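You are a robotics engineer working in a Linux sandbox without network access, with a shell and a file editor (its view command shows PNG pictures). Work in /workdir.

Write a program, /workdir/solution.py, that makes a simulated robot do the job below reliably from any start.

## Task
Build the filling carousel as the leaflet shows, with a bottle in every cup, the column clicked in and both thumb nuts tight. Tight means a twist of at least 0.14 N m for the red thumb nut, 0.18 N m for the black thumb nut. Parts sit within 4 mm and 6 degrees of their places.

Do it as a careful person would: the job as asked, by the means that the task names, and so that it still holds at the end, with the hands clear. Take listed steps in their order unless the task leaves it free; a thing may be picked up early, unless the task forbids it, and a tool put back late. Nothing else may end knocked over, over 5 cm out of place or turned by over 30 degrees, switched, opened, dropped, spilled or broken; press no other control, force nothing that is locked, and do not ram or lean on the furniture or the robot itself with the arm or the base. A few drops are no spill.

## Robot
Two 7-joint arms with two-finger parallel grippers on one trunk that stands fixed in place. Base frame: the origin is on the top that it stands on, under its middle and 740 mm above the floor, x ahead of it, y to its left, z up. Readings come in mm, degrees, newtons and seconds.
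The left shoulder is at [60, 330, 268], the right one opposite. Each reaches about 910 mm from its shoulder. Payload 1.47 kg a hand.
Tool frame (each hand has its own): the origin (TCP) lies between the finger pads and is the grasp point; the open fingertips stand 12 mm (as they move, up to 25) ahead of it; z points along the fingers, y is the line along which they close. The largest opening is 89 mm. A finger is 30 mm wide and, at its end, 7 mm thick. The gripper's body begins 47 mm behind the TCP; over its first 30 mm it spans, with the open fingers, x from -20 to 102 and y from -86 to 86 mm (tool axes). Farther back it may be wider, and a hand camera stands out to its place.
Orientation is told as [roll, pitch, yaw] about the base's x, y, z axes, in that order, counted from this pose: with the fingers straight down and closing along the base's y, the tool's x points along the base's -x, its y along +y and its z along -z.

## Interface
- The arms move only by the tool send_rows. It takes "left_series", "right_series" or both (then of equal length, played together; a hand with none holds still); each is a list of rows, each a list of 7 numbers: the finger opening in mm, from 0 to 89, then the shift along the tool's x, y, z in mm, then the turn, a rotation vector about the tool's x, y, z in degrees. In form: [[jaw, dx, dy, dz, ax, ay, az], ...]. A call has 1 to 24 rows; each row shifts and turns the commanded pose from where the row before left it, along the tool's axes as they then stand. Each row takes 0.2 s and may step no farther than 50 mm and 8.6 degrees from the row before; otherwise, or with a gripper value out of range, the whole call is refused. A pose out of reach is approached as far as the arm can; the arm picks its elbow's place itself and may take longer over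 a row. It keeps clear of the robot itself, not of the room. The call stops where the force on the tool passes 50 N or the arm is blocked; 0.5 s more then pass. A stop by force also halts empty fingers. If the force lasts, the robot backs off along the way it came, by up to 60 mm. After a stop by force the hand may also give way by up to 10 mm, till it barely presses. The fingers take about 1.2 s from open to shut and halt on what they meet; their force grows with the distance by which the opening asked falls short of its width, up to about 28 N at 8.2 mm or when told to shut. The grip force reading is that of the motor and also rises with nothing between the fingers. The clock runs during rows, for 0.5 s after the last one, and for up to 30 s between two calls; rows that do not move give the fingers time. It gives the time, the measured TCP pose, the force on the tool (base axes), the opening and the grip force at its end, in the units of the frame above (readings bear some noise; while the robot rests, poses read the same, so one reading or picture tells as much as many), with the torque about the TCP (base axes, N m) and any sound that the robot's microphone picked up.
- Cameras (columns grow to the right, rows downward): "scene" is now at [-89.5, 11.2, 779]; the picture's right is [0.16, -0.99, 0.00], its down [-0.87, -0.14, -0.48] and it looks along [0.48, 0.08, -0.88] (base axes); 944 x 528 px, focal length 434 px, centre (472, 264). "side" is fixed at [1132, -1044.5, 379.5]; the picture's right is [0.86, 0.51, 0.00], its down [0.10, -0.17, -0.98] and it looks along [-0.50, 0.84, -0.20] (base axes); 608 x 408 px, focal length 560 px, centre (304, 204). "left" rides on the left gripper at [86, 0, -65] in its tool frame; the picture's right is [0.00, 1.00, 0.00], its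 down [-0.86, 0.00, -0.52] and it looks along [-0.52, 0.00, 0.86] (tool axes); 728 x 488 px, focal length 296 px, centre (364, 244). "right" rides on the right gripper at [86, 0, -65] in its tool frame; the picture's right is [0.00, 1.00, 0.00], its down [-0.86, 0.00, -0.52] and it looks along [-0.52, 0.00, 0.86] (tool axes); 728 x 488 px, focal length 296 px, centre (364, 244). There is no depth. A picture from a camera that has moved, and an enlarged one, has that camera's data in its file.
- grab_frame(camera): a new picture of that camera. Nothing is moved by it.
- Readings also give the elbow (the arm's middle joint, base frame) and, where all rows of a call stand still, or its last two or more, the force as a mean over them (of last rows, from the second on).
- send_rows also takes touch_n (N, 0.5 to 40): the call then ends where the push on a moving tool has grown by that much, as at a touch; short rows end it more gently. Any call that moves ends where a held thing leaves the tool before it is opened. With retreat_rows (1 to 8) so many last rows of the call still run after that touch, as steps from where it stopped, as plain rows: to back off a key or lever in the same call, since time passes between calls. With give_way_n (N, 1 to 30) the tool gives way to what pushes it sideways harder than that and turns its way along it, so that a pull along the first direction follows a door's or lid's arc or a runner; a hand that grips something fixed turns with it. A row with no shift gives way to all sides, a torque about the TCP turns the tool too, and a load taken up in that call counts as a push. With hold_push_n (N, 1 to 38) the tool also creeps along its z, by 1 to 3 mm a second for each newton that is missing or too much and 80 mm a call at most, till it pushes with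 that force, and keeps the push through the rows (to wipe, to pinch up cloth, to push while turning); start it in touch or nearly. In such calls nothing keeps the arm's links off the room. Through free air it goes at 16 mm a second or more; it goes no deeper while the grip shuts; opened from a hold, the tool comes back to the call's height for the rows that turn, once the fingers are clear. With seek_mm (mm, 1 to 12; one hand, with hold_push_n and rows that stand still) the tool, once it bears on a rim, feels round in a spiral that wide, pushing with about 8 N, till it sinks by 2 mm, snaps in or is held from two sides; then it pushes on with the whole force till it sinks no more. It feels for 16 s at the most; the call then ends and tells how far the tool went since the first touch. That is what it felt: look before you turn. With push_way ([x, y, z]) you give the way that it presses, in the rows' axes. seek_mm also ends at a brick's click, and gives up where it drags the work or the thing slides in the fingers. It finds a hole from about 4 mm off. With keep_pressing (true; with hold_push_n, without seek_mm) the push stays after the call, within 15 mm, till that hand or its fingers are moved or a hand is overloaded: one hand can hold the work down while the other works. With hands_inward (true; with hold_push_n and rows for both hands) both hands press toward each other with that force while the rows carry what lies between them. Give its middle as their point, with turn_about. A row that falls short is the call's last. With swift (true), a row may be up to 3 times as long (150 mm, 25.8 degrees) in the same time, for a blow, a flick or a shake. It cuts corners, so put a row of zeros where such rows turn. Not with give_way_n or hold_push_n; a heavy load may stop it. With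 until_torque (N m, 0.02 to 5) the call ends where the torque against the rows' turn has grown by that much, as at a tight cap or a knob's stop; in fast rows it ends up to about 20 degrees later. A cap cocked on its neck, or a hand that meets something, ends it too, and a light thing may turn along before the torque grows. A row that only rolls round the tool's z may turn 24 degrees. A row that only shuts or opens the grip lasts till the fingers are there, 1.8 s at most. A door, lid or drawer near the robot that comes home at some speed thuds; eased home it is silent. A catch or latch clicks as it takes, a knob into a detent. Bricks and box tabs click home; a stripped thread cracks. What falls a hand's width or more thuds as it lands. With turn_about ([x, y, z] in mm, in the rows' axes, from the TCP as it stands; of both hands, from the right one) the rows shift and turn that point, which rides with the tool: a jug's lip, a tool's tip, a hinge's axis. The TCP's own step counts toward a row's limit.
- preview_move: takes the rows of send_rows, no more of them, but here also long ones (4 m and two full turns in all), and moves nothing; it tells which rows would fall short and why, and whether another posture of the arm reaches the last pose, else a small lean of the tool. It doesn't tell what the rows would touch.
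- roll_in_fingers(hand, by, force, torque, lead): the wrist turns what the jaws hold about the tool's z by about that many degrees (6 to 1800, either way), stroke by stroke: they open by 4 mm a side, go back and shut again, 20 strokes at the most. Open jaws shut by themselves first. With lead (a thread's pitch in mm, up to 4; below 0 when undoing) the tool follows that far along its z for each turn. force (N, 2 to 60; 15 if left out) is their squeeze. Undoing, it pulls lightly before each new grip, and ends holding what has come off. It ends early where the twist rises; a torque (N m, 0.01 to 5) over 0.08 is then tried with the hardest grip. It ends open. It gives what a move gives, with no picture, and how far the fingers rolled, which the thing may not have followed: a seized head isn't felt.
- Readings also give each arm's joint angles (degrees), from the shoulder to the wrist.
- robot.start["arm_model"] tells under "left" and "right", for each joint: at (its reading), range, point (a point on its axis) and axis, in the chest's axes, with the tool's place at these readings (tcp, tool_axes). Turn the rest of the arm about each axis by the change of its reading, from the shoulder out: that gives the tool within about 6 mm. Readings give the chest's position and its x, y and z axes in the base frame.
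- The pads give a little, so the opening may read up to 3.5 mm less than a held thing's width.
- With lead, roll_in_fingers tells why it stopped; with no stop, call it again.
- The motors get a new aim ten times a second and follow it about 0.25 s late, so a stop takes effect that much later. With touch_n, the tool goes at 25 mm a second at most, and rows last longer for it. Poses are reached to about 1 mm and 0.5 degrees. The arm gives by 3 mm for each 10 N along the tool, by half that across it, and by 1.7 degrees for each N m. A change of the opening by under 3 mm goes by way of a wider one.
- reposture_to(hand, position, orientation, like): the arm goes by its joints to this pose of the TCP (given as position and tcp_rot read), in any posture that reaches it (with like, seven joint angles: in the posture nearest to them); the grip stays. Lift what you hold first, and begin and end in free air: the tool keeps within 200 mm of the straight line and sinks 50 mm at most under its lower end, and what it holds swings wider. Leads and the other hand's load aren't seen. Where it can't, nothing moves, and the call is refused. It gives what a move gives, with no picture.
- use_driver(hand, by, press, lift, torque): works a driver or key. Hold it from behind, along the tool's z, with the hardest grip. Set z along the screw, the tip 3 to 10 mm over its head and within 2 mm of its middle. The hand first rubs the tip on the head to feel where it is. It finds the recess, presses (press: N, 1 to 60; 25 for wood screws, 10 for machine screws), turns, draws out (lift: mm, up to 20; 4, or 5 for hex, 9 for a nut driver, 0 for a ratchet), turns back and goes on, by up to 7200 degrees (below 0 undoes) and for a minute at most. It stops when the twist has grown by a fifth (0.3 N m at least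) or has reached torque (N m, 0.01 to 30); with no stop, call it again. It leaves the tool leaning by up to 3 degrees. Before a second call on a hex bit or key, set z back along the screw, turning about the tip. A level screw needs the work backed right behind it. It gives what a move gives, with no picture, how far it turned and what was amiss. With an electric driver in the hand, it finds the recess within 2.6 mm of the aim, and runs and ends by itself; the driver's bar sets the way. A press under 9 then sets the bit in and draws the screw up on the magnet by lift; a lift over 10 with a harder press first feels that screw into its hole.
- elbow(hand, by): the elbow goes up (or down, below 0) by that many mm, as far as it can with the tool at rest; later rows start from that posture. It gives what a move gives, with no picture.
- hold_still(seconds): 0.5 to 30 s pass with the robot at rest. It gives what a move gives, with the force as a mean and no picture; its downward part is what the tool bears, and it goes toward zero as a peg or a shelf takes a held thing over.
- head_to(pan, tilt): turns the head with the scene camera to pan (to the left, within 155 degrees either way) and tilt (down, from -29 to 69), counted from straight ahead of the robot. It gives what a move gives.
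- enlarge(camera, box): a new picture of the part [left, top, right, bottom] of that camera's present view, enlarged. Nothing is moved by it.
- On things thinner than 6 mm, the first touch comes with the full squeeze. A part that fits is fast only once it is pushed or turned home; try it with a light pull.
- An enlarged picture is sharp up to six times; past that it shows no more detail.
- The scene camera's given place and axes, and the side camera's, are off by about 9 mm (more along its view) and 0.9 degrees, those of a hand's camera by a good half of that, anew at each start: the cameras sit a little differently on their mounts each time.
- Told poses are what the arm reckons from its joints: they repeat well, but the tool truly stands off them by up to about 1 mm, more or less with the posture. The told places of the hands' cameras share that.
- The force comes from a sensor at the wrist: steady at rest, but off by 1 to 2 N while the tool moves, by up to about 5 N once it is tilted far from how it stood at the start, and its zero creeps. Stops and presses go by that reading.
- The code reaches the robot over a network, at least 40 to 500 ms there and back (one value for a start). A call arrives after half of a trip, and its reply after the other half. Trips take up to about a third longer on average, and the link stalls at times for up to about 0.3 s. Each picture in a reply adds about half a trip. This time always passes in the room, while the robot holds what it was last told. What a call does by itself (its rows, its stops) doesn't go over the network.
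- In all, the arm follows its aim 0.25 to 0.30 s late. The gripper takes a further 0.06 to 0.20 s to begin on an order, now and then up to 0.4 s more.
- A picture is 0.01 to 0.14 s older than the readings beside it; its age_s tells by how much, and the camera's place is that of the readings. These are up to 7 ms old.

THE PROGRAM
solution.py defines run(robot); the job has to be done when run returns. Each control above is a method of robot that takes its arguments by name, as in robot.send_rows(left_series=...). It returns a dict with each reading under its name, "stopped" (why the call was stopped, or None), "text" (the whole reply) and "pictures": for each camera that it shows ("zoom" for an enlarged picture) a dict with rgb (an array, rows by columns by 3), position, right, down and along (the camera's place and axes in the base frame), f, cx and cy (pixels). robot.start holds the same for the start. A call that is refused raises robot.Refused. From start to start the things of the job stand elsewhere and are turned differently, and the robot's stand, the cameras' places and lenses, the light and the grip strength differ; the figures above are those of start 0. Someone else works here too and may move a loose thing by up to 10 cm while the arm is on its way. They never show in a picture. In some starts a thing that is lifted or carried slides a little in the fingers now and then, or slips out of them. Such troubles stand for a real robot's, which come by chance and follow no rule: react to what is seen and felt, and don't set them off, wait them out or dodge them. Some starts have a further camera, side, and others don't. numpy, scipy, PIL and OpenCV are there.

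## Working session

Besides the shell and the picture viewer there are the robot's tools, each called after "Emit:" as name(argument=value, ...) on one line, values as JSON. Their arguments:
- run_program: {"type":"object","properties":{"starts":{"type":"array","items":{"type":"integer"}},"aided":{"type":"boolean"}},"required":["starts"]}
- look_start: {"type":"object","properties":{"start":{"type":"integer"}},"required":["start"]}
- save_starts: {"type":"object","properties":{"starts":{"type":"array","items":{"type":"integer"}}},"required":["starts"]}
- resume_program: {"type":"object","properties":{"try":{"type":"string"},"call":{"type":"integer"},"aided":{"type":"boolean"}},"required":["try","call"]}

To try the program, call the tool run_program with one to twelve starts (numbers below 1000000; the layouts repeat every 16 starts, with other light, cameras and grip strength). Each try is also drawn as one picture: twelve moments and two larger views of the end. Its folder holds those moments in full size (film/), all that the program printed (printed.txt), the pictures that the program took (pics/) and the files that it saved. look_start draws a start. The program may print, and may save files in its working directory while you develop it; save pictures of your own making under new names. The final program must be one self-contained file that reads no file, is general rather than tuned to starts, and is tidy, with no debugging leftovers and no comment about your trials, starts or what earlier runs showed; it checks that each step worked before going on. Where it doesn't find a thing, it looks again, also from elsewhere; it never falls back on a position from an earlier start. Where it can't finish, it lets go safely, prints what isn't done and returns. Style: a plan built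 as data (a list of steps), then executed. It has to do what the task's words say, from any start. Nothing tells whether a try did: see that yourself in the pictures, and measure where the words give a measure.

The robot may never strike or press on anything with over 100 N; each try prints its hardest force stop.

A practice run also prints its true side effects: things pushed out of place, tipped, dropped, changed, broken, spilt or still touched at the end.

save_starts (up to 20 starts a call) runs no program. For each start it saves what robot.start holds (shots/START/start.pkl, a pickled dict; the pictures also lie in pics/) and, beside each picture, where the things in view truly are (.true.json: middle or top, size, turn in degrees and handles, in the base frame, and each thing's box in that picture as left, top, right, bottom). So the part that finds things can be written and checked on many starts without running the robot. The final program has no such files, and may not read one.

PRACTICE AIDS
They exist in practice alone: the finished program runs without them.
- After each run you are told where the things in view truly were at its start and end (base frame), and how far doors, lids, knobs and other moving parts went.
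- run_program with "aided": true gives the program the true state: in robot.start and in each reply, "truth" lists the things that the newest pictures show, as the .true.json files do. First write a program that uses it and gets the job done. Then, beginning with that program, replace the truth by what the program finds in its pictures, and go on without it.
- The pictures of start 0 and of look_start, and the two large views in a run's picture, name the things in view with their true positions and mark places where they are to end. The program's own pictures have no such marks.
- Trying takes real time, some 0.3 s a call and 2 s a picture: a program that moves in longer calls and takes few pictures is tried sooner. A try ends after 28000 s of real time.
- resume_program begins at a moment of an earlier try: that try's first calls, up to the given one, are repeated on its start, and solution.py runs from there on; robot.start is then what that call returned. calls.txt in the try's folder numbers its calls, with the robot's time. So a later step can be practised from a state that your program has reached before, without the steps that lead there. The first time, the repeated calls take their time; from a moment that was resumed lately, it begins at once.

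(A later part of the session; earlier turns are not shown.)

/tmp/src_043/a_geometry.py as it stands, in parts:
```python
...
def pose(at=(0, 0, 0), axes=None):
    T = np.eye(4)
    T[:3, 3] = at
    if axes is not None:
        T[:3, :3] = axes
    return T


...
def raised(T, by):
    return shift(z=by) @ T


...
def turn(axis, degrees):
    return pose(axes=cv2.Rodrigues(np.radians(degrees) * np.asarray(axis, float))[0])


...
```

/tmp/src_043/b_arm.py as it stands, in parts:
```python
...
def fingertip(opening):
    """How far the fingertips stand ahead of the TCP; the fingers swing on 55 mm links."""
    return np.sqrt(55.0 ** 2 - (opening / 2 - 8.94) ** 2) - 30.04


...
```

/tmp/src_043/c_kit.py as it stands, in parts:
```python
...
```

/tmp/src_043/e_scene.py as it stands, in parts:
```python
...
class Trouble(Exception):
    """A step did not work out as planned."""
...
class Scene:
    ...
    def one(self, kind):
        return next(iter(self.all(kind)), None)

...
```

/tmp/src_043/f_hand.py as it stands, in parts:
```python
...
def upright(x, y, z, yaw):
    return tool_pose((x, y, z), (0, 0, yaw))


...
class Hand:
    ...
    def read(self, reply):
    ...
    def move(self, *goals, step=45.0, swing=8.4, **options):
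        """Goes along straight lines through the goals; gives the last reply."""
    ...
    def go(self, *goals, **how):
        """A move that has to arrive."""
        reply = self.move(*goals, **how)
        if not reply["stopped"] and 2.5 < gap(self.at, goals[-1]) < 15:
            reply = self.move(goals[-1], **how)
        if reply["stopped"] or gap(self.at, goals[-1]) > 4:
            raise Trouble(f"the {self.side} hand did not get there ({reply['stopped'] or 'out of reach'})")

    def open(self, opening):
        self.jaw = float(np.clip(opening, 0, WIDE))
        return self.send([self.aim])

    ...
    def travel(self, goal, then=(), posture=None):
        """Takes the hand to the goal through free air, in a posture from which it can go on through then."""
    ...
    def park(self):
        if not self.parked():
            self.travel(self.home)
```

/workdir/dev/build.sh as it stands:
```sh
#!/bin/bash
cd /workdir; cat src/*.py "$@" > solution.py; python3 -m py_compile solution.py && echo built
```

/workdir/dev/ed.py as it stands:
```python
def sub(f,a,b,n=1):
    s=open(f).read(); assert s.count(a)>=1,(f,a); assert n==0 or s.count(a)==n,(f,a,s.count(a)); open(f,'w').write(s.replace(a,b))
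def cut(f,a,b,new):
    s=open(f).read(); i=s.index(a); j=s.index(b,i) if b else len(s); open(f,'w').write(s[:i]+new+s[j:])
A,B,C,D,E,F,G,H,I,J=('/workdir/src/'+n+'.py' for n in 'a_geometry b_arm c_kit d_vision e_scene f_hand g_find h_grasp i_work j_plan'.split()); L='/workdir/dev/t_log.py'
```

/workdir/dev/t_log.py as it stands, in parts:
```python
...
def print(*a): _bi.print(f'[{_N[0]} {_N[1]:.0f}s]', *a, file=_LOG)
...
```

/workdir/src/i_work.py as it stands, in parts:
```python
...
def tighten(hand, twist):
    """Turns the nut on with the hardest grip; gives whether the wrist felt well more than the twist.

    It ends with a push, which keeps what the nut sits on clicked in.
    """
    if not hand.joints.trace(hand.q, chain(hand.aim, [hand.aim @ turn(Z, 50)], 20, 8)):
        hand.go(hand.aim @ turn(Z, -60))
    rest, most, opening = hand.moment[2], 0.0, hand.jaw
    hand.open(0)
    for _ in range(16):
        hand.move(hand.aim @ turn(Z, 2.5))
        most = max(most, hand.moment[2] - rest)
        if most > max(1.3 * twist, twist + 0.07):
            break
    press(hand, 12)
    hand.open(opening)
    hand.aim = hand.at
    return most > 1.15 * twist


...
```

```bash
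cd /workdir; cat dev/t_res.py; grep -n "" runs/044_start215/calls.txt | sed -n '170,215p' | cut -c1-150; tail -5 runs/044_start215/calls.txt | cut -c1-200; ls runs/044_start215/views | sort -n | tr '\n' ' '
```

```text
# ======== dev: go on from a logged moment (RES_RUN, RES_CALL); RES_DO(scene, hands, plan) replaces the rest if given
import glob as _gl
def survey(scene, hands):
    RES_RUN, RES_VIEW = RES[min(RES, key=lambda t: abs(t - hands[0].robot.start['time_s']))]
    ns = sorted(int(_os.path.basename(f)[:-4]) for f in _gl.glob(f'/workdir/runs/{RES_RUN}/views/*.pkl'))
    ds = [_pk.load(open(f'/workdir/runs/{RES_RUN}/views/{n}.pkl', 'rb')) for n in ns]
    K = {k.name: k for k in (*PARTS, BASE, LEAFLET)}
    d = next((d for n, d in zip(ns, ds) if n >= RES_VIEW), ds[-1])
    scene.things = [Thing(TRAYS[k] if isinstance(k, int) else K[k], T, b) for k, T, b in d['things']]
    s0 = _pk.load(open(f'/workdir/shots/{int(RES_RUN.split("start")[1]) % 16}/start.pkl', 'rb'))
    r = hands[0].robot; r.start = dict(r.start); r.start['pictures'] = {}
    for h in hands:
        m = [d for d in ds if d['side'] == h.side][-1]; h.camera.mount, h.camera.white = m['mount'], m['white']
        h.camera.screen = placed(scene.one(LEAFLET).pose, SHEET_BALLS); h.joints = Joints(s0, h.side); h.jaw = min(h.width, WIDE)
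        r.start['pictures'][h.side] = r.grab_frame(camera=h.side)['pictures'][h.side]
        own = [d for n, d in zip(ns, ds) if d['side'] == h.side and n <= max(RES_VIEW, 70)][-1]
        h.base = next((T for k, T, b in own['things'] if k == 'base'), scene.one(BASE).pose)
    _S['hands'] = hands
    for kind in PARTS:
        for step, thing in zip([s for s in _S['plan'] if s.kind is kind], [t for t in scene.all(kind) if t.built]): step.part = thing
    if RES_DO: RES_DO(scene, hands, _S['plan'])
_mp = make_plan
def make_plan():
    _S['plan'] = _mp(); return _S['plan']
170:170 248.7 s send_rows
171:171 298.7 s roll_in_fingers
172:172 299.4 s send_rows
173:173 362.8 s roll_in_fingers
174:174 408.9 s roll_in_fingers
175:175 410.3 s send_rows
176:176 411.1 s send_rows
177:177 412.2 s send_rows
178:178 413.4 s send_rows
179:179 414.1 s send_rows
180:180 415.3 s send_rows
181:181 415.4 s enlarge
182:182 419.2 s send_rows
183:183 420.7 s reposture_to
184:184 420.7 s enlarge
185:185 421.0 s preview_move
186:186 422.0 s send_rows
187:187 422.1 s enlarge
188:188 423.0 s send_rows
189:189 424.9 s send_rows
190:190 426.3 s send_rows
191:191 427.2 s send_rows
192:192 428.2 s send_rows
193:193 430.0 s reposture_to
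194:194 431.5 s reposture_to
195:195 431.6 s enlarge
196:196 432.2 s grab_frame
197:197 432.4 s preview_move
198:198 433.1 s send_rows
199:199 434.1 s send_rows
200:200 434.2 s grab_frame
201:201 437.2 s send_rows
202:202 438.4 s send_rows
203:203 439.6 s send_rows
204:204 439.6 s enlarge
205:205 442.0 s reposture_to
206:206 444.1 s reposture_to
207:207 446.6 s send_rows
208:208 448.0 s reposture_to
209:209 450.1 s reposture_to
210:210 450.1 s enlarge
211:211 450.4 s preview_move
212:212 451.4 s send_rows
213:213 451.5 s enlarge
214:214 453.1 s send_rows
215:215 454.8 s send_rows
574 1039.8 s enlarge
575 1043.3 s send_rows
576 1043.3 s enlarge
577 1050.8 s reposture_to
578 1053.7 s reposture_to
6.pkl 6.png 7.pkl 7.png 9.pkl 9.png 10.pkl 10.png 12.pkl 12.png 13.pkl 13.png 16.pkl 16.png 17.pkl 17.png 19.pkl 19.png 20.pkl 20.png 23.pkl 23.png 25.pkl 25.png 27.pkl 27.png 29.pkl 29.png 33.pkl 33.png 34.pkl 34.png 37.pkl 37.png 38.pkl 38.png 40.pkl 40.png 41.pkl 41.png 43.pkl 43.png 44.pkl 44.png 46.pkl 46.png 47.pkl 47.png 50.pkl 50.png 52.pkl 52.png 54.pkl 54.png 56.pkl 56.png 60.pkl 60.png 63.pkl 63.png 72.pkl 72.png 73.pkl 73.png 80.pkl 80.png 84.pkl 84.png 87.pkl 87.png 94.pkl 94.png 98.pkl 98.png 99.pkl 99.png 106.pkl 106.png 137.pkl 137.png 140.pkl 140.png 147.pkl 147.png 152.pkl 152.png 155.pkl 155.png 158.pkl 158.png 165.pkl 165.png 166.pkl 166.png 181.pkl 181.png 184.pkl 184.png 187.pkl 187.png 195.pkl 195.png 196.pkl 196.png 200.pkl 200.png 204.pkl 204.png 210.pkl 210.png 213.pkl 213.png 220.pkl 220.png 221.pkl 221.png 222.pkl 222.png 229.pkl 229.png 232.pkl 232.png 235.pkl 235.png 242.pkl 242.png 243.pkl 243.png 244.pkl 244.png 251.pkl 251.png 254.pkl 254.png 257.pkl 257.png 264.pkl 264.png 265.pkl 265.png 266.pkl 266.png 273.pkl 273.png 276.pkl 276.png 279.pkl 279.png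 286.pkl 286.png 287.pkl 287.png 288.pkl 288.png 296.pkl 296.png 299.pkl 299.png 302.pkl 302.png 309.pkl 309.png 310.pkl 310.png 311.pkl 311.png 319.pkl 319.png 323.pkl 323.png 326.pkl 326.png 333.pkl 333.png 334.pkl 334.png 335.pkl 335.png 343.pkl 343.png 350.pkl 350.png 353.pkl 353.png 360.pkl 360.png 361.pkl 361.png 368.pkl 368.png 372.pkl 372.png 375.pkl 375.png 382.pkl 382.png 383.pkl 383.png 384.pkl 384.png 391.pkl 391.png 398.pkl 398.png 401.pkl 401.png 408.pkl 408.png 409.pkl 409.png 410.pkl 410.png 417.pkl 417.png 422.pkl 422.png 425.pkl 425.png 439.pkl 439.png 440.pkl 440.png 442.pkl 442.png 443.pkl 443.png 445.pkl 445.png 446.pkl 446.png 448.pkl 448.png 449.pkl 449.png 451.pkl 451.png 453.pkl 453.png 455.pkl 455.png 457.pkl 457.png 463.pkl 463.png 466.pkl 466.png 475.pkl 475.png 476.pkl 476.png 477.pkl 477.png 492.pkl 492.png 496.pkl 496.png 499.pkl 499.png 506.pkl 506.png 507.pkl 507.png 508.pkl 508.png 517.pkl 517.png 520.pkl 520.png 523.pkl 523.png 530.pkl 530.png 531.pkl 531.png 532.pkl 532.png 539.pkl 539.png 545.pkl 545.png 548.pkl 548.png 558.pkl 558.png 559.pkl 559.png 560.pkl 560.png 567.pkl 567.png 570.pkl 570.png 572.pkl 572.png 574.pkl 574.png 576.pkl 576.png 
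```

```bash
cd /workdir; cat src/c_kit.py src/e_scene.py
```

```text
# ---------------------------------------------------------------- the kit

PLAY = 3.5


@dataclass(frozen=True)
class Grip:
    """A stretch of a part's z axis, from low to high, that the jaws can take across this width, from so many sides
    (0 for any) counted from the phase. A grip over the corners may give, as the part turns in the jaws.
    The open fingers leave play on either side; with much of it they straddle an arm's post."""
    low: float
    high: float
    width: float
    sides: int = 0
    x: float = 0.0
    phase: float = 0.0
    give: float = 0.0
    play: float = PLAY

    @property
    def opening(self):
        return self.width + 2 * self.play


@dataclass(eq=False)
class Kind:
    """symmetry: how often the part looks the same in one turn about z, 0 for a round one.
    tilts: the turns about y, or (x, y), with which it can lie, the usual one first.
    tips: further tilts, each with a height, from which it falls more upright when it is let go.
    props: the heights of the rails and posts on which it may lie."""
    name: str
    shape: Shape
    grips: tuple = ()
    colour: str = None
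    symmetry: int = 0
    tilts: tuple = (0,)
    tips: tuple = ()
    props: tuple = ()
    two_ended: bool = False
    count: int = 1

    def rank(self, grip):
        """A cost for taking another grip than the first."""
        return 2 * (grip != self.grips[0]) + grip.give / 2

    def stance(self, tilt):
        """The part at this tilt on a floor at height 0, with its middle over the origin."""
        T = turn(X, tilt[0]) @ turn(Y, tilt[1]) if isinstance(tilt, tuple) else turn(Y, tilt)
        return shift(*-apply(T, self.shape.middle)[:2], -apply(T, self.shape.skin)[:, 2].min()) @ T

    def rests(self):
        return [self.stance(tilt) for tilt in self.tilts]

    def landings(self):
        """The poses in which the part may be let go, the most upright first."""
        tipping = [raised(self.stance(tilt), height) for tilt, height in self.tips]
        return sorted(self.rests() + tipping, key=lambda T: -round(T[2, 2], 3))

    @cached_property
    def ups(self):
        """The directions in the part's frame that can point up when it rests."""
        spins = [turn(Z, yaw) for yaw in np.arange(0, 360, 360 / (self.symmetry or 180))]
        ups = np.array([(rest @ spin)[2, :3] for rest in self.rests() for spin in spins])
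        return np.vstack([ups, -Z]) if self.two_ended else ups

    @cached_property
    def attitudes(self):
        """Poses with the middle at the origin that cover all the ways in which the part can be turned."""
        tilts = np.degrees(np.arccos(np.linspace(1, 0 if self.two_ended else -1, 150 if self.two_ended else 300)))
        spins = np.arange(0, 360 / (self.symmetry or 360), 15)
        return np.array([turn(Z, 137.5 * k) @ turn(Y, tilt) @ turn(Z, spin) @ shift(*-self.shape.middle)
                         for k, tilt in enumerate(tilts) for spin in spins])

    def turns(self, step=15.0):
        """The turns that leave the part as it is; for a round part they are step degrees apart."""
        spins = [turn(Z, yaw) for yaw in np.arange(0, 360, 360 / self.symmetry if self.symmetry else step)]
        over = shift(z=2 * self.shape.middle[2]) @ turn(X, 180)
        return spins + [over @ T for T in spins if self.two_ended]


def square_tube(outside, inside, low, high, round_by=2.0):
    half = outside / 2 - round_by
    return Solid([(inside / 2 - half, low), (round_by, low), (round_by, high), (inside / 2 - half, high)], half=(half, half))


STUD, SOCKET, PIN_HOLE = shift(-32), shift(83), shift(-32, -73)
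PLATE_TOP = 14.0
PITCH = 1.5
CUPS = [turn(Z, 60 * k) @ shift(52, 0, 4.5) for k in range(6)]
ARM_HOLE = shift(-63)

BASE = Kind("base", Shape(
    block((240, 176, 11), shift(z=3), 8),
    rod([(4.85, 13), (4.85, 51), (3.85, 51), (3.85, 57.8), (2.65, 59)], frame=STUD),
    Solid([(-5.5, 13), (3, 13), (3, 44), (-5.5, 44)], SOCKET, (14, 14)),
    marks=[(-32, -73, 5, PLATE_TOP), (-32, -73, 8.6, PLATE_TOP)], step=2.5), symmetry=1)

RING = Kind("thrust ring", Shape(Solid([(6.3, 0), (20, 0), (20, 5), (6.3, 5), (5.3, 4), (5.3, 1)])),
            (Grip(0, 5, 40),), "yellow", props=(13,), two_ended=True)

TURNTABLE = Kind("turntable", Shape(
    Solid([(5.4, 0), (78, 0), (78, 5), (15, 5), (15, 30), (5.4, 30)]),
    *[Solid([(19, -0.5), (21, -0.5), (21, 18.5), (19, 18.5)], cup) for cup in CUPS],
    *[block((20, 10.6, 5), turn(Z, 60 * k + 30) @ shift(77.5), cut=True) for k in range(6)], step=2.5),
    (Grip(12, 30, 30),), "blue", symmetry=6, props=(12,))

NUT_SHAPE = Shape(Solid([(4.5, 0), (13.4, 0), (13.4, 16), (AXIS, 16), (AXIS, 10), (4.5, 10)]))
NUT_GRIPS = (Grip(0, 16, 27.3), Grip(6, 16, 27.3), Grip(6, 16, 27.3, play=30))
NUT_TIPS = ((15, 2), (30, 0), (30, 6), (90, 10))
RED_NUT = Kind("red thumb nut", NUT_SHAPE, NUT_GRIPS, "red", tilts=(0, 180, 90), tips=NUT_TIPS)
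BLACK_NUT = Kind("black thumb nut", NUT_SHAPE, NUT_GRIPS, "black", tilts=(0, 180, 90), tips=NUT_TIPS)

PIN = Kind("index pin", Shape(rod([(3.3, 0), (4.5, 1.5), (4.5, 22.5), (8, 22.5), (8, 42.3), (6.3, 44)])),
           (Grip(23, 43, 16),), "yellow", tilts=(0, 90, 180), tips=((90, 10),))

BOTTLE = Kind("bottle", Shape(
    Solid([(AXIS, 0), (15, 0), (17, 2), (17, 52), (15.5, 57), (10, 62), (9.6, 63.5), (11, 63.5), (11, 65.5),
           (9.6, 65.5), (9.6, 80), (7.6, 80), (7.6, 62), (AXIS, 62)]),
    marks=[(0, 0, 17.1, z) for z in (27.2, 28.8, 38.7, 40.3)]),
    (Grip(66, 80, 19.2), Grip(5, 52, 34)), "glass", tilts=(0, 90), count=6)

COLUMN = Kind("column", Shape(
    rod([(-0.9, 0), (0.6, 2.2), (0.6, 28.6), (3.6, 28.6), (3.6, 34.2), (0.6, 34.2), (0.6, 132.3), (-0.9, 134.3)], half=(7.4, 7.4)),
    rod([(3.75, 133), (3.75, 144), (2.75, 145)])),
    (Grip(40, 133, 16, 4),), "metal", symmetry=4, tilts=(90, 0), props=(11,))

TUBE = Kind("spacer tube", Shape(square_tube(24, 17.2, 0, 70)),
            (Grip(0, 70, 24, 4), *[Grip(0, 70, 24 + give, 4, phase=sense * phase, give=give) for sense in (1, -1)
                                   for phase, give in ((7.5, 2.4), (15, 4.5), (22.5, 6.1), (30, 7.3), (41, 8.2))]),
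            "green", symmetry=4, tilts=(0, 90), two_ended=True)

ARM = Kind("funnel arm", Shape(block((92.7, 30, 12), shift(-31.35), 4), square_tube(25.6, 17, 11, 30),
                               rod([(9.7, 0), (9.7, 12)], frame=ARM_HOLE, cut=True), block((17, 17, 12), shift(), cut=True)),
           (Grip(13, 30, 25.6, 4), Grip(0, 12, 30, 2, -31)), "orange", symmetry=1,
           tilts=(0, (90, 0), (-90, 0), (180, -15)), tips=((55, 0), (-55, 0), (65, 12), (-65, 12)), props=(8, 12))

FUNNEL = Kind("funnel", Shape(Solid([(3, 0), (4.4, 0), (4.8, 11), (9.15, 14), (9.15, 25), (13, 25), (13, 27), (25.65, 48),
                                     (25.65, 58), (24, 58), (24, 49), (7, 24), (3, 14)])),
              (Grip(48, 58, 51.3), Grip(13, 25, 18.3)), "cream", tilts=(0, 72, 180), tips=((85, 5), (85, 18)), props=(6,))

STRAINER = Kind("strainer", Shape(Solid([(AXIS, 0), (21.6, 0), (22.8, 1.5), (22.8, 6), (26, 6), (26, 18), (23.8, 18),
                                         (23.8, 8), (20.8, 8), (20.8, 2), (AXIS, 2)])),
                (Grip(6, 18, 52),), "purple", tilts=(0, 180), tips=((60, 0), (75, 8), (75, 18)))

LID = Kind("lid", Shape(rod([(21.6, 0), (22.8, 1.5), (22.8, 6), (26, 6), (26, 9), (7, 9), (7, 25)])),
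           (Grip(10, 25, 14), Grip(5, 10, 52)), "teal", tilts=(0, 180, 140), tips=((55, 0), (75, 15)))

SHEET = shift(-1, 0, 2) @ turn(Y, -30)
SHEET_BALLS = placed(SHEET, np.vstack([balls((0, -196, z), (0, 196, z), 10, 12) for z in np.linspace(14, 283, 23)]))
LEAFLET = Kind("leaflet", Shape(
    block((190, 420, 2), shift(-95)), block((3, 420, 297), SHEET),
    *[block((4, 4, 190), shift(x, y, 2) @ turn(Y, lean)) for x, lean in ((-178, 18), (-125, 3), (-65, -14)) for y in (-125, 125)],
    step=6), symmetry=1)


def tray(bore, *fittings):
    """A tray with blocks (length, width, top, x, y) on its floor; the first has a bore of this radius."""
    pan = Solid([(AXIS, 0), (8, 0), (8, 11.6), (5.4, 11.6), (5.4, 4), (AXIS, 4)], half=(152, 112))
    blocks = [block((a, b, top - 3), shift(x, y, 3)) for a, b, top, x, y in fittings]
    hole = rod([(bore, 6), (bore, fittings[0][2])], frame=shift(*fittings[0][3:]), cut=True)
    return Kind("tray", Shape(pan, *blocks, hole, step=4), symmetry=1)


TRAYS = (tray(10, (32, 32, 32, 30, -80), (45, 8, 12, 115, -42), (45, 8, 12, 115, 25)),
         tray(5, (30, 30, 20, 90, 88), (140, 8, 12, 75, 5), (140, 8, 12, 75, -65), (34, 8, 14, -125, 35), (34, 8, 14, -125, -52),
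              (20, 20, 13, -55, -80)))

PARTS = (TURNTABLE, ARM, TUBE, STRAINER, LID, RED_NUT, RING, PIN, FUNNEL, COLUMN, BLACK_NUT, BOTTLE)


# ---------------------------------------------------------------- what stands where

WALL_X = -176.0
HEAD_POST = np.vstack([balls((-50, 0, 0), (-55, 0, 120), 60), balls((-60, 0, 120), (-115, 0, 700), 38), (-100, 0, 770, 70)])


class Trouble(Exception):
    """A step did not work out as planned."""


class Lost(Trouble):
    """A part is not where it was thought to be."""

    def __init__(self, words, thing):
        super().__init__(words)
        self.thing = thing


@dataclass(eq=False)
class Thing:
    kind: Kind
    pose: np.ndarray
    built: bool = False

    @property
    def middle(self):
        return apply(self.pose, self.kind.shape.middle)


class Scene:
    def __init__(self):
        self.things = []

    def all(self, kind):
        return [thing for thing in self.things if thing.kind is kind]

    def one(self, kind):
        return next(iter(self.all(kind)), None)

    def missing(self, kind):
        return kind.count - len(self.all(kind))

    def loose(self, *kinds):
        return [thing for thing in self.things if thing.kind in (kinds or PARTS) and not thing.built]

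    def move_base(self, T):
        """Sets the base at this pose, with all that is built on it."""
        moved = T @ inverse(self.one(BASE).pose)
        for thing in self.things:
            if thing.built:
                thing.pose = moved @ thing.pose

    def room(self, rows, skip=(), table=True):
        """The room between each ball and the nearest thing, the table or the wall; 40 mm at most."""
        points, radii = rows[:, :3], rows[:, 3]
        room = np.minimum(points[:, 0] - WALL_X - radii, 40)
        if table:
            room = np.minimum(room, points[:, 2] - radii)
        low, high = points.min(0) - radii.max() - 40, points.max(0) + radii.max() + 40
        for thing in self.things:
            shape, middle = thing.kind.shape, thing.middle
            if thing in skip or (middle + shape.radius < low).any() or (middle - shape.radius > high).any():
                continue
            local = apply(inverse(thing.pose), points)
            near = np.maximum(local - shape.high, shape.low - local).max(1) - radii < room
            if near.any():
                room[near] = np.minimum(room[near], shape.distance(local[near]) - radii[near])
        return room

    def point_room(self, points, skip=(), table=True):
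        return self.room(np.c_[points, np.zeros(len(points))], skip, table)

    def floor(self, spots):
        """The spots raised to the top of the tray, the base plate or the built-in turntable that lies there."""
        spots = spots * (1, 1, 0)
        for thing in self.things:
            height = {BASE: PLATE_TOP, TRAYS[0]: 4, TRAYS[1]: 4, TURNTABLE: 24 * thing.built}.get(thing.kind)
            if height:
                on = thing.kind.shape.distance(apply(inverse(thing.pose), spots * (1, 1, 0) + (height - 1.5) * Z)) < 0
                spots[on, 2] = np.maximum(spots[on, 2], height)
        return spots

    def hider(self, *skip):
        return lambda points, eye: self.hides(points, eye, skip)

    def hides(self, points, eye, skip=()):
        """Which points lie behind some thing for this eye."""
        hidden = np.zeros(len(points), bool)
        way = unit(points - eye)
        for thing in self.things:
            if thing not in skip and len(points):
                shape, toward = thing.kind.shape, thing.middle - eye
                if toward @ toward - (way @ toward).max() ** 2 < shape.radius ** 2:
                    back = inverse(thing.pose)
                    hidden |= shape.hides(apply(back, points), apply(back, eye), skin=-0.5)
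        return hidden
```

```bash
cd /workdir; cat > /tmp/cfg.py <<'EOF'

RES = {439.6: ('044_start215', 210), 1053.7: ('044_start215', 576)}
def RES_DO(scene, hands, plan):
    hand = hands[1]
    kind = BLACK_NUT if scene.one(BLACK_NUT).built else RED_NUT
    nut = scene.one(kind)
    hand.other.park(); 
    hand.open(42)
    p = nut.pose[:3, 3]
    yaw = 90 if kind is BLACK_NUT else 0
    T = upright(p[0], p[1], p[2] + 4 + fingertip(27.3), yaw)
    hand.travel(raised(T, 60), [T]); hand.go(T, step=15)
    hand.open(0)
    r = hand.moment[2]; out = []
    for k in range(24):
        hand.move(hand.aim @ turn(Z, -0.7)); out.append(round(float(hand.moment[2] - r), 2))
    print(kind.name, 'undo', r, hand.width, out)
    hand.open(42)
    raise Trouble('done')
EOF
dev/build.sh dev/t_log.py /tmp/cfg.py dev/t_res.py
```

```text
built
```

Emit:
resume_program(try="044_start215", call=204)

```text
start 215: the program ran to its end; ended at 474 s after 35 calls; force stops 0; side effects: none; picture: runs/045_start215/film.png
truly, at the start (base frame, mm): carousel base middle [392.0, 52.0, 30.0], turned 90.0 degrees; thrust ring middle [370.0, -327.0, 16.0], turned 90.0 degrees; turntable middle [524.0, -286.0, 27.0], turned -18.0 degrees; index pin middle [369.0, -104.0, 22.0], turned -58.0 degrees; ruled bottle middle [188.0, 402.0, 40.0], turned 154.0 degrees; ruled bottle middle [537.0, 402.0, 44.0], turned -69.0 degrees; ruled bottle middle [436.0, 306.0, 44.0], turned -158.0 degrees; ruled bottle middle [490.0, 485.0, 40.0], turned -22.0 degrees; ruled bottle middle [613.0, 352.0, 40.0], turned 83.0 degrees; ruled bottle middle [406.0, 243.0, 44.0], turned 17.0 degrees; spacer tube middle [339.0, -255.0, 39.0], turned -94.0 degrees; funnel arm middle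 [574.0, 5.0, 15.0], turned 84.0 degrees; collar funnel middle [336.0, 523.0, 29.0], turned -99.0 degrees; strainer middle [235.0, 314.0, 9.0], turned 148.0 degrees; dust lid middle [554.0, 239.0, 17.0], turned 167.0 degrees; square column middle [300.0, -247.0, 22.0], turned -48.0 degrees
truly, at the end (base frame, mm): carousel base middle [392.0, 53.0, 30.0], turned 90.0 degrees; thrust ring middle [392.0, 21.0, 17.0], turned 88.0 degrees; turntable middle [392.0, 21.0, 34.0], turned -90.0 degrees; index pin middle [465.0, 21.0, 26.0], turned -93.0 degrees; ruled bottle middle [188.0, 402.0, 40.0], turned 154.0 degrees; ruled bottle middle [537.0, 402.0, 44.0], turned -69.0 degrees; ruled bottle middle [436.0, 306.0, 44.0], turned -158.0 degrees; ruled bottle middle [490.0, 485.0, 40.0], turned -22.0 degrees; ruled bottle middle [613.0, 352.0, 40.0], turned 83.0 degrees; ruled bottle middle [406.0, 243.0, 44.0], turned 17.0 degrees; spacer tube middle [339.0, -255.0, 39.0], turned -94.0 degrees; funnel arm middle [574.0, 5.0, 15.0], turned 84.0 degrees; collar funnel middle [336.0, 523.0, 29.0], turned -99.0 degrees; strainer middle [235.0, 314.0, 9.0], turned 148.0 degrees; dust lid middle [554.0, 239.0, 17.0], turned 167.0 degrees; square column middle [300.0, -246.0, 22.0], turned -56.0 degrees
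calls 35 sim 474 cpu 1 real 34 MB 113
```

Emit:
resume_program(try="044_start215", call=578)

```text
start 215: the program ran to its end; ended at 947 s after 35 calls; force stops 0; side effects: none; picture: runs/046_start215/film.png
truly, at the start (base frame, mm): carousel base middle [392.0, 52.0, 30.0], turned 90.0 degrees; thrust ring middle [370.0, -327.0, 16.0], turned 90.0 degrees; turntable middle [524.0, -286.0, 27.0], turned -18.0 degrees; index pin middle [369.0, -104.0, 22.0], turned -58.0 degrees; ruled bottle middle [188.0, 402.0, 40.0], turned 154.0 degrees; ruled bottle middle [537.0, 402.0, 44.0], turned -69.0 degrees; ruled bottle middle [436.0, 306.0, 44.0], turned -158.0 degrees; ruled bottle middle [490.0, 485.0, 40.0], turned -22.0 degrees; ruled bottle middle [613.0, 352.0, 40.0], turned 83.0 degrees; ruled bottle middle [406.0, 243.0, 44.0], turned 17.0 degrees; spacer tube middle [339.0, -255.0, 39.0], turned -94.0 degrees; funnel arm middle [574.0, 5.0, 15.0], turned 84.0 degrees; collar funnel middle [336.0, 523.0, 29.0], turned -99.0 degrees; strainer middle [235.0, 314.0, 9.0], turned 148.0 degrees; dust lid middle [554.0, 239.0, 17.0], turned 167.0 degrees; square column middle [300.0, -247.0, 22.0], turned -48.0 degrees
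truly, at the end (base frame, mm): carousel base middle [392.0, 53.0, 30.0], turned 90.0 degrees; turntable middle [392.0, 20.0, 34.0], turned -90.0 degrees; index pin middle [465.0, 20.0, 26.0], turned -96.0 degrees; ruled bottle middle [438.0, 46.0, 63.0], turned 160.0 degrees; ruled bottle middle [348.0, 47.0, 63.0], turned -99.0 degrees; ruled bottle middle [392.0, -32.0, 63.0], turned -156.0 degrees; ruled bottle middle [347.0, -6.0, 63.0], turned -4.0 degrees; ruled bottle middle [392.0, 72.0, 63.0], turned 78.0 degrees; ruled bottle middle [437.0, -6.0, 63.0], turned -7.0 degrees; spacer tube middle [333.0, 139.0, 26.0], turned -98.0 degrees; funnel arm middle [392.0, 104.0, 99.0], turned 90.0 degrees; collar funnel middle [392.0, 72.0, 117.0], turned -99.0 degrees; strainer middle [392.0, 72.0, 149.0], turned 157.0 degrees; dust lid middle [392.0, 72.0, 165.0], turned 169.0 degrees; square column middle [392.0, 136.0, 87.0], turned 90.0 degrees; red thumb nut middle [392.0, 21.0, 58.0], turned -73.0 degrees
calls 35 sim 947 cpu 1 real 55 MB 112
```

```bash
cd /workdir; cat runs/045_start215/log.txt | cut -c1-300; cat runs/046_start215/log.txt | cut -c1-300; diff <(cut -d' ' -f1,2,4 runs/044_start215/calls.txt) <(cut -d' ' -f1,2,4 runs/046_start215/calls.txt) | head -10; grep -n "" runs/046_start215/calls.txt | sed -n '1,3p;380,384p;428,434p;480,490p'
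```

```text
[5 446s]   SWERVE right [  47.    9.    0.  122.   -0.   49. -133.] [  41.    9.    6.  122.   -1.   50. -133.]
[31 468s] red thumb nut undo -0.01 27.6 [-0.16, -0.16, -0.2, -0.16, -0.17, -0.18, -0.16, -0.14, -0.14, -0.13, -0.15, -0.14, -0.14, -0.13, -0.09, -0.06, -0.11, -0.09, -0.11, -0.11, -0.08, -0.09, -0.08, -0.08]
[32 469s] Giving up: done
[35 474s] Not done: bottle, bottle, bottle, bottle, bottle, bottle, column, spacer tube, funnel arm, black thumb nut, funnel, strainer, lid
[35 474s] END [35, 473.9]
[31 938s] black thumb nut undo 0.01 7.2 [-0.04, -0.04, -0.03, -0.04, -0.04, -0.04, -0.03, -0.03, -0.04, 0.0, -0.01, -0.02, -0.02, -0.02, 0.03, -0.04, -0.05, -0.05, -0.06, -0.04, -0.06, -0.06, -0.06, -0.07]
[32 940s] Giving up: done
[35 947s] The carousel is built.
[35 947s] END [35, 947.3]
250c250
< 250 492.0 send_rows
---
> 250 491.9 send_rows
252,578c252,613
< 252 494.2 send_rows
< 253 496.7 reposture_to
< 254 496.8 enlarge
< 255 497.1 preview_move
< 256 498.1 send_rows
1:1 3.4 s send_rows
2:2 4.6 s send_rows
3:3 6.0 s reposture_to
380:380 636.5 s send_rows
381:381 641.5 s send_rows
382:382 641.6 s enlarge
383:383 641.8 s grab_frame
384:384 641.9 s enlarge
428:428 692.9 s send_rows
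429:429 693.7 s send_rows
430:430 694.7 s send_rows
431:431 699.1 s send_rows
432:432 699.9 s send_rows
433:433 700.9 s send_rows
434:434 702.1 s reposture_to
480:480 756.4 s send_rows
481:481 757.7 s send_rows
482:482 759.8 s roll_in_fingers
483:483 761.2 s send_rows
484:484 763.9 s roll_in_fingers
485:485 765.9 s roll_in_fingers
486:486 766.7 s send_rows
487:487 767.5 s send_rows
488:488 768.6 s send_rows
489:489 770.4 s send_rows
490:490 771.1 s send_rows
```

```bash
cd /workdir; for r in runs/03[6-9]* runs/04[2-4]*; do grep -H "tighten" $r/log.txt | cut -c6-220; done; grep -B12 -A3 "tighten" runs/043_start48/log.txt | cut -c1-260
```

```text
036_start28/log.txt:[133 391s]    tighten True [0.18, 0.23, 0.05]
036_start28/log.txt:[421 969s]    tighten True [0.23, 0.2, 0.18, 0.14, 0.13, 0.09, 0.14, 0.2, 0.15, 0.21, 0.2, 0.18, 0.18, 0.14, 0.11, 0.07, -0.03]
042_start33/log.txt:[186 465s]    tighten True [0.34, -0.06]
042_start33/log.txt:[468 960s]    tighten True [0.25, -0.03]
042_start43/log.txt:[128 356s]    tighten True [0.22, 0.16]
042_start43/log.txt:[402 833s]    tighten True [0.17, 0.16, 0.21, 0.25, 0.25, 0.27, 0.17]
042_start45/log.txt:[131 346s]    tighten True [0.26, 0.18]
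042_start45/log.txt:[401 865s]    tighten True [0.25, 0.14]
042_start46/log.txt:[134 374s]    tighten True [0.24, 0.01]
042_start46/log.txt:[416 894s]    tighten True [0.22, 0.22, 0.18, -0.01, 0.14, 0.19, 0.23, 0.25, 0.2]
043_start48/log.txt:[172 411s]    tighten True [0.2, 0.2, 0.13, 0.13, 0.08, 0.13, 0.16, 0.23, 0.03]
043_start48/log.txt:[454 914s]    tighten True [0.26, 0.24, 0.2, 0.19, 0.14, 0.14, 0.15, 0.2, 0.22, 0.25, 0.23, 0.2, 0.17, 0.15, 0.13, 0.07, -0.01]
043_start53/log.txt:[134 352s]    tighten True [0.21, 0.21, 0.25, 0.01]
043_start53/log.txt:[437 886s]    tighten True [0.37, 0.24]
043_start57/log.txt:[158 430s]    tighten True [0.3, 0.19]
043_start57/log.txt:[453 962s]    tighten True [0.33, 0.04]
043_start62/log.txt:[136 369s]    tighten True [0.33, 0.05]
043_start62/log.txt:[444 932s]    tighten True [0.33, 0.19]
044_start210/log.txt:[136 368s]    tighten True [0.25, 0.1]
044_start210/log.txt:[415 882s]    tighten True [0.39, 0.31]
044_start212/log.txt:[131 365s]    tighten True [0.24, 0.02]
044_start212/log.txt:[409 899s]    tighten True [0.36, 0.17]
044_start215/log.txt:[178 413s]    tighten True [0.2, 0.02]
044_start215/log.txt:[489 926s]    tighten True [0.27, 0.01]
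044_start223/log.txt:[131 353s]    tighten True [0.34, 0.26]
044_start223/log.txt:[458 979s]    tighten True [0.26, 0.11]
[142 234s]      track [-0.4  1.  -0.   0.   0.  -0.3] 0.85 1.00
[145 235s]      track [ 0.  -0.1 -0.   0.  -0.  -0.2] 0.84 1.00
[147 238s]      send r touch=7 |  | F [ 0.1 -0.2 -0.2] w 46.8 at [ 411.2 -288.3   31.7]
[149 240s]      send r touch=12 |  | F [-0.1 -0.3  0.1] w 28.0 at [ 411.  -288.2   39. ]
[152 245s]      hold red thumb nut [ 0.  -0.3  0.   0.   0.2  0. ] w 28.0  g [-0.  0.  1.] 0.73 0.64
[153 245s]      base [0.1 0.1 0. ] onto [ 0.1  0.1  0.  -0.  -0.   0. ]
[157 249s]      send r touch=6 | row 1 (right hand): TOUCH | F [ 0.  -0.4  0.4] w 28.0 at [433.8  33.4  84.7]
[157 249s]      sink 7.4
[158 290s]      roll r torqu=0.17 | fingers rolled: 720.0 / strokes: 5 | F [ 0.2 -0.2 -0.4] w 42.0 at [434.   32.8  81.4]
[160 354s]      roll r torqu=0.17 | fingers rolled: 970.0 / strokes: 6 | F [ 0.  -0.4 -0.4] w 42.0 at [433.7  32.6  80.3]
[161 400s]    roll r torqu=0.17 | fingers rolled: 462.0 / strokes: 5 / stopped: the twist at the wrist rose to the torque asked for | F [-0.3 -0.2 -0.2] w 42.0 at [433.7  32.8  79. ]
[171 410s]      send r touch=12 | row 1 (right hand): TOUCH | F [-0.2 -0.1  0.1] w 27.6 at [433.4  33.1  79. ]
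[172 411s]    tighten True [0.2, 0.2, 0.13, 0.13, 0.08, 0.13, 0.16, 0.23, 0.03]
[175 413s]      sits red thumb nut [ 0.4  0.2 -0.1 -0.6 -0.7 -0. ] 0.79 1.00 
[175 413s] == index pin [599.  -5.  22.] t0 right cost 3.3 w16 slant 0 tip [10.  -6.7 24. ] 2cpu
[178 418s]      track [ 0.1 -0.3 -0.3 -0.   0.   0.1] 0.82 1.00
--
[415 720s]      track [ 0.  -0.1 -0.3  0.  -0.  -0.1] 0.83 1.00
[418 722s]      track [-0.1  0.  -0.   0.   0.  -0.4] 0.71 1.00
[420 724s]      send r touch=7 |  | F [ 0.  -0.3  0. ] w 47.2 at [ 532.6 -110.3   34.8]
[422 727s]      send r touch=12 |  | F [ 0.2 -0.3 -0.1] w 28.0 at [ 532.2 -110.4   42.4]
[425 732s]      hold black thumb nut [-0.2 -0.  -0.2  0.   0.1 -0. ] w 28.0  g [ 0. -0.  1.] 0.67 0.73
[427 732s]      base [ 0.1 -0.1  0. ] onto [-0.4  0.1 -0.  -0.  -0.  -0. ]
[431 735s]      send r touch=6 | row 1 (right hand): TOUCH | F [ 0.1 -0.2  0.4] w 28.0 at [431.4 148.9 192.3]
[431 735s]      sink 8.0
[432 777s]      roll r torqu=0.22 | fingers rolled: 720.0 / strokes: 5 | F [ 0.  -0.2 -0.1] w 42.8 at [431.7 148.2 190.5]
[434 840s]      roll r torqu=0.22 | fingers rolled: 920.0 / strokes: 6 | F [ 0.2 -0.4 -0.1] w 42.0 at [431.4 147.9 180.3]
[435 897s]    roll r torqu=0.22 | fingers rolled: 542.0 / strokes: 6 / stopped: the twist at the wrist rose to the torque asked for | F [ 0.1 -0.2 -0.2] w 42.8 at [431.4 148.  178.6]
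[453 912s]      send r touch=12 |  | F [-2.6 -3.5  7.4] w 27.6 at [431.6 148.  178.2]
[454 914s]    tighten True [0.26, 0.24, 0.2, 0.19, 0.14, 0.14, 0.15, 0.2, 0.22, 0.25, 0.23, 0.2, 0.17, 0.15, 0.13, 0.07, -0.01]
[458 917s]      sits black thumb nut [-0.   0.1 -0.1  0.2 -0.1 -0. ] 0.73 1.00 
[460 921s] == funnel [567. 273.  33.] t0 left cost 0.8 w51.3 slant 0 tip [-0.   0.  47.5] 2cpu
[463 927s]      track [-0.3 -0.4 -0.3 -0.  -0.   0.3] 0.87 1.00
```

```bash
cd /workdir; python3 - <<'EOF'
exec(open('/workdir/dev/ed.py').read())
sub(I, "        if most > max(1.3 * twist, twist + 0.07):", "        if most > twist + 0.1:")
EOF
awk -F'[][ ]' '$2>=324 && $2<=350' runs/044_start210/log.txt | cut -c1-330; echo; awk -F'[][ ]' '$2>=421 && $2<=460' runs/044_start210/log.txt | cut -c1-260; sed -n '326,340p' runs/044_start210/calls.txt
```

```text
[324 619s]    send r touch=6 | heard: snap / row 1 (right hand): TOUCH | F [ 2.2  1.3 -2.3] w 16.0 at [394.5 109.3  94.7]
[324 619s]      sink -0.1
[327 622s]      sits column [ 0.  -0.4  0.  -0.   0.   0.7] 0.57 0.82 
[327 622s] == spacer tube [587. -45.  35.] t0 right cost 4.3 w24 slant 0 tip [ 0.  12.  47.5] 1cpu
[331 628s]      track [ 0.2 -0.3  0.1 -0.   0.   1.9] 0.93 1.00
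[334 630s] spacer tube: the right hand did not get there (out of reach)
[336 632s] == spacer tube [587. -45.  35.] t0 right cost 4.2 w24 slant 0 tip [12.   0.  47.5] 1cpu
[339 637s]      track [-0.5  0.2 -0.   0.   0.  -0.2] 0.92 1.00
[342 639s]      track [-0.  -0.1 -0.1 -0.   0.  -0.1] 0.90 1.00
[344 642s]      send r touch=7 |  | F [ 0.6 -0.1 -1.1] w 44.4 at [598.1 -42.8  72.4]
[346 644s]      send r touch=12 |  | F [ 0.5  0.3 -1.2] w 24.0 at [597.5 -43.2  80.3]
[349 649s]      hold spacer tube [-0.3  0.1 -0.   0.1 -0.3 -0. ] w 24.0  g [-0. -0.  1.] 0.74 0.68

[421 891s] == funnel [439. 188.  21.] t78 left None 1cpu
[421 891s] == funnel [439. 188.  21.] t78 right None 1cpu
[421 891s] == funnel [439. 188.  21.] t78 left cost 18.7 w51.3 slant 23 tip [ 7.1 -3.6 35.5] 5cpu
[425 904s]      track [ 0.1  2.9 -2.4  0.1 -0.2 -0.6] 0.72 0.90
[428 907s]      track [ 0.2 -0.4  0.5 -0.  -0.8  0.2] 0.67 0.85
[430 911s]      send l touch=7 |  | F [ 0.1  0.1 -0.8] w 71.2 at [443.3 177.7  34. ]
[432 914s]      send l touch=12 |  | F [ 0.1  0.2 -0.9] w 50.4 at [443.3 177.3  42. ]
[433 915s] funnel: the left hand has no free way
[436 924s]   SWERVE left [ 68.   0. -35. 100.   0.  80.  25.] [ 39.   0.  -6. 100.  -0.  80.  25.]
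[437 927s]   SWERVE left [ 98.   0. -56. 100.   0.  80. 122.] [ 42.   0.  -0. 100.  -0.  80. 122.]
[440 930s]      hold funnel [ 0.5  0.2 -0.9  0.1  0.6  0. ] w 50.4  g [-0.9 -0.   0.4] 0.82 0.99
[442 930s]      base [0. 0. 0.] onto [0. 0. 0. 0. 0. 0.]
[446 935s]      send l touch=6 |  | F [ 0.4 -0.7  4. ] w 50.4 at [410.5  36.9 147.6]
[446 935s]      sink -2.3
[449 938s]      sits funnel [ 0.3 -0.4 -0.7 -1.   0.5 -0.1] 0.88 0.89 
[449 938s] == strainer [555. 380.  14.] t0 left cost 4.3 w52 slant 0 tip [ 0. -0. 10.] 2cpu
[454 946s]      track [ 0.6 -0.5 -1.  -0.   0.   0.1] 0.83 1.00
[457 947s]      track [ 0.1 -0.1  0.   0.  -0.  -1.3] 0.71 1.00
[459 950s]      send l touch=7 |  | F [-0.1  0.  -0.3] w 71.6 at [555.9 379.6  36.3]
326 621.7 s send_rows
327 621.8 s enlarge
328 623.9 s send_rows
329 625.1 s reposture_to
330 627.9 s reposture_to
331 628.0 s enlarge
332 628.4 s preview_move
333 629.2 s send_rows
334 630.1 s send_rows
335 631.1 s send_rows
336 632.3 s send_rows
337 634.2 s send_rows
338 637.0 s reposture_to
339 637.1 s enlarge
340 637.5 s preview_move
```

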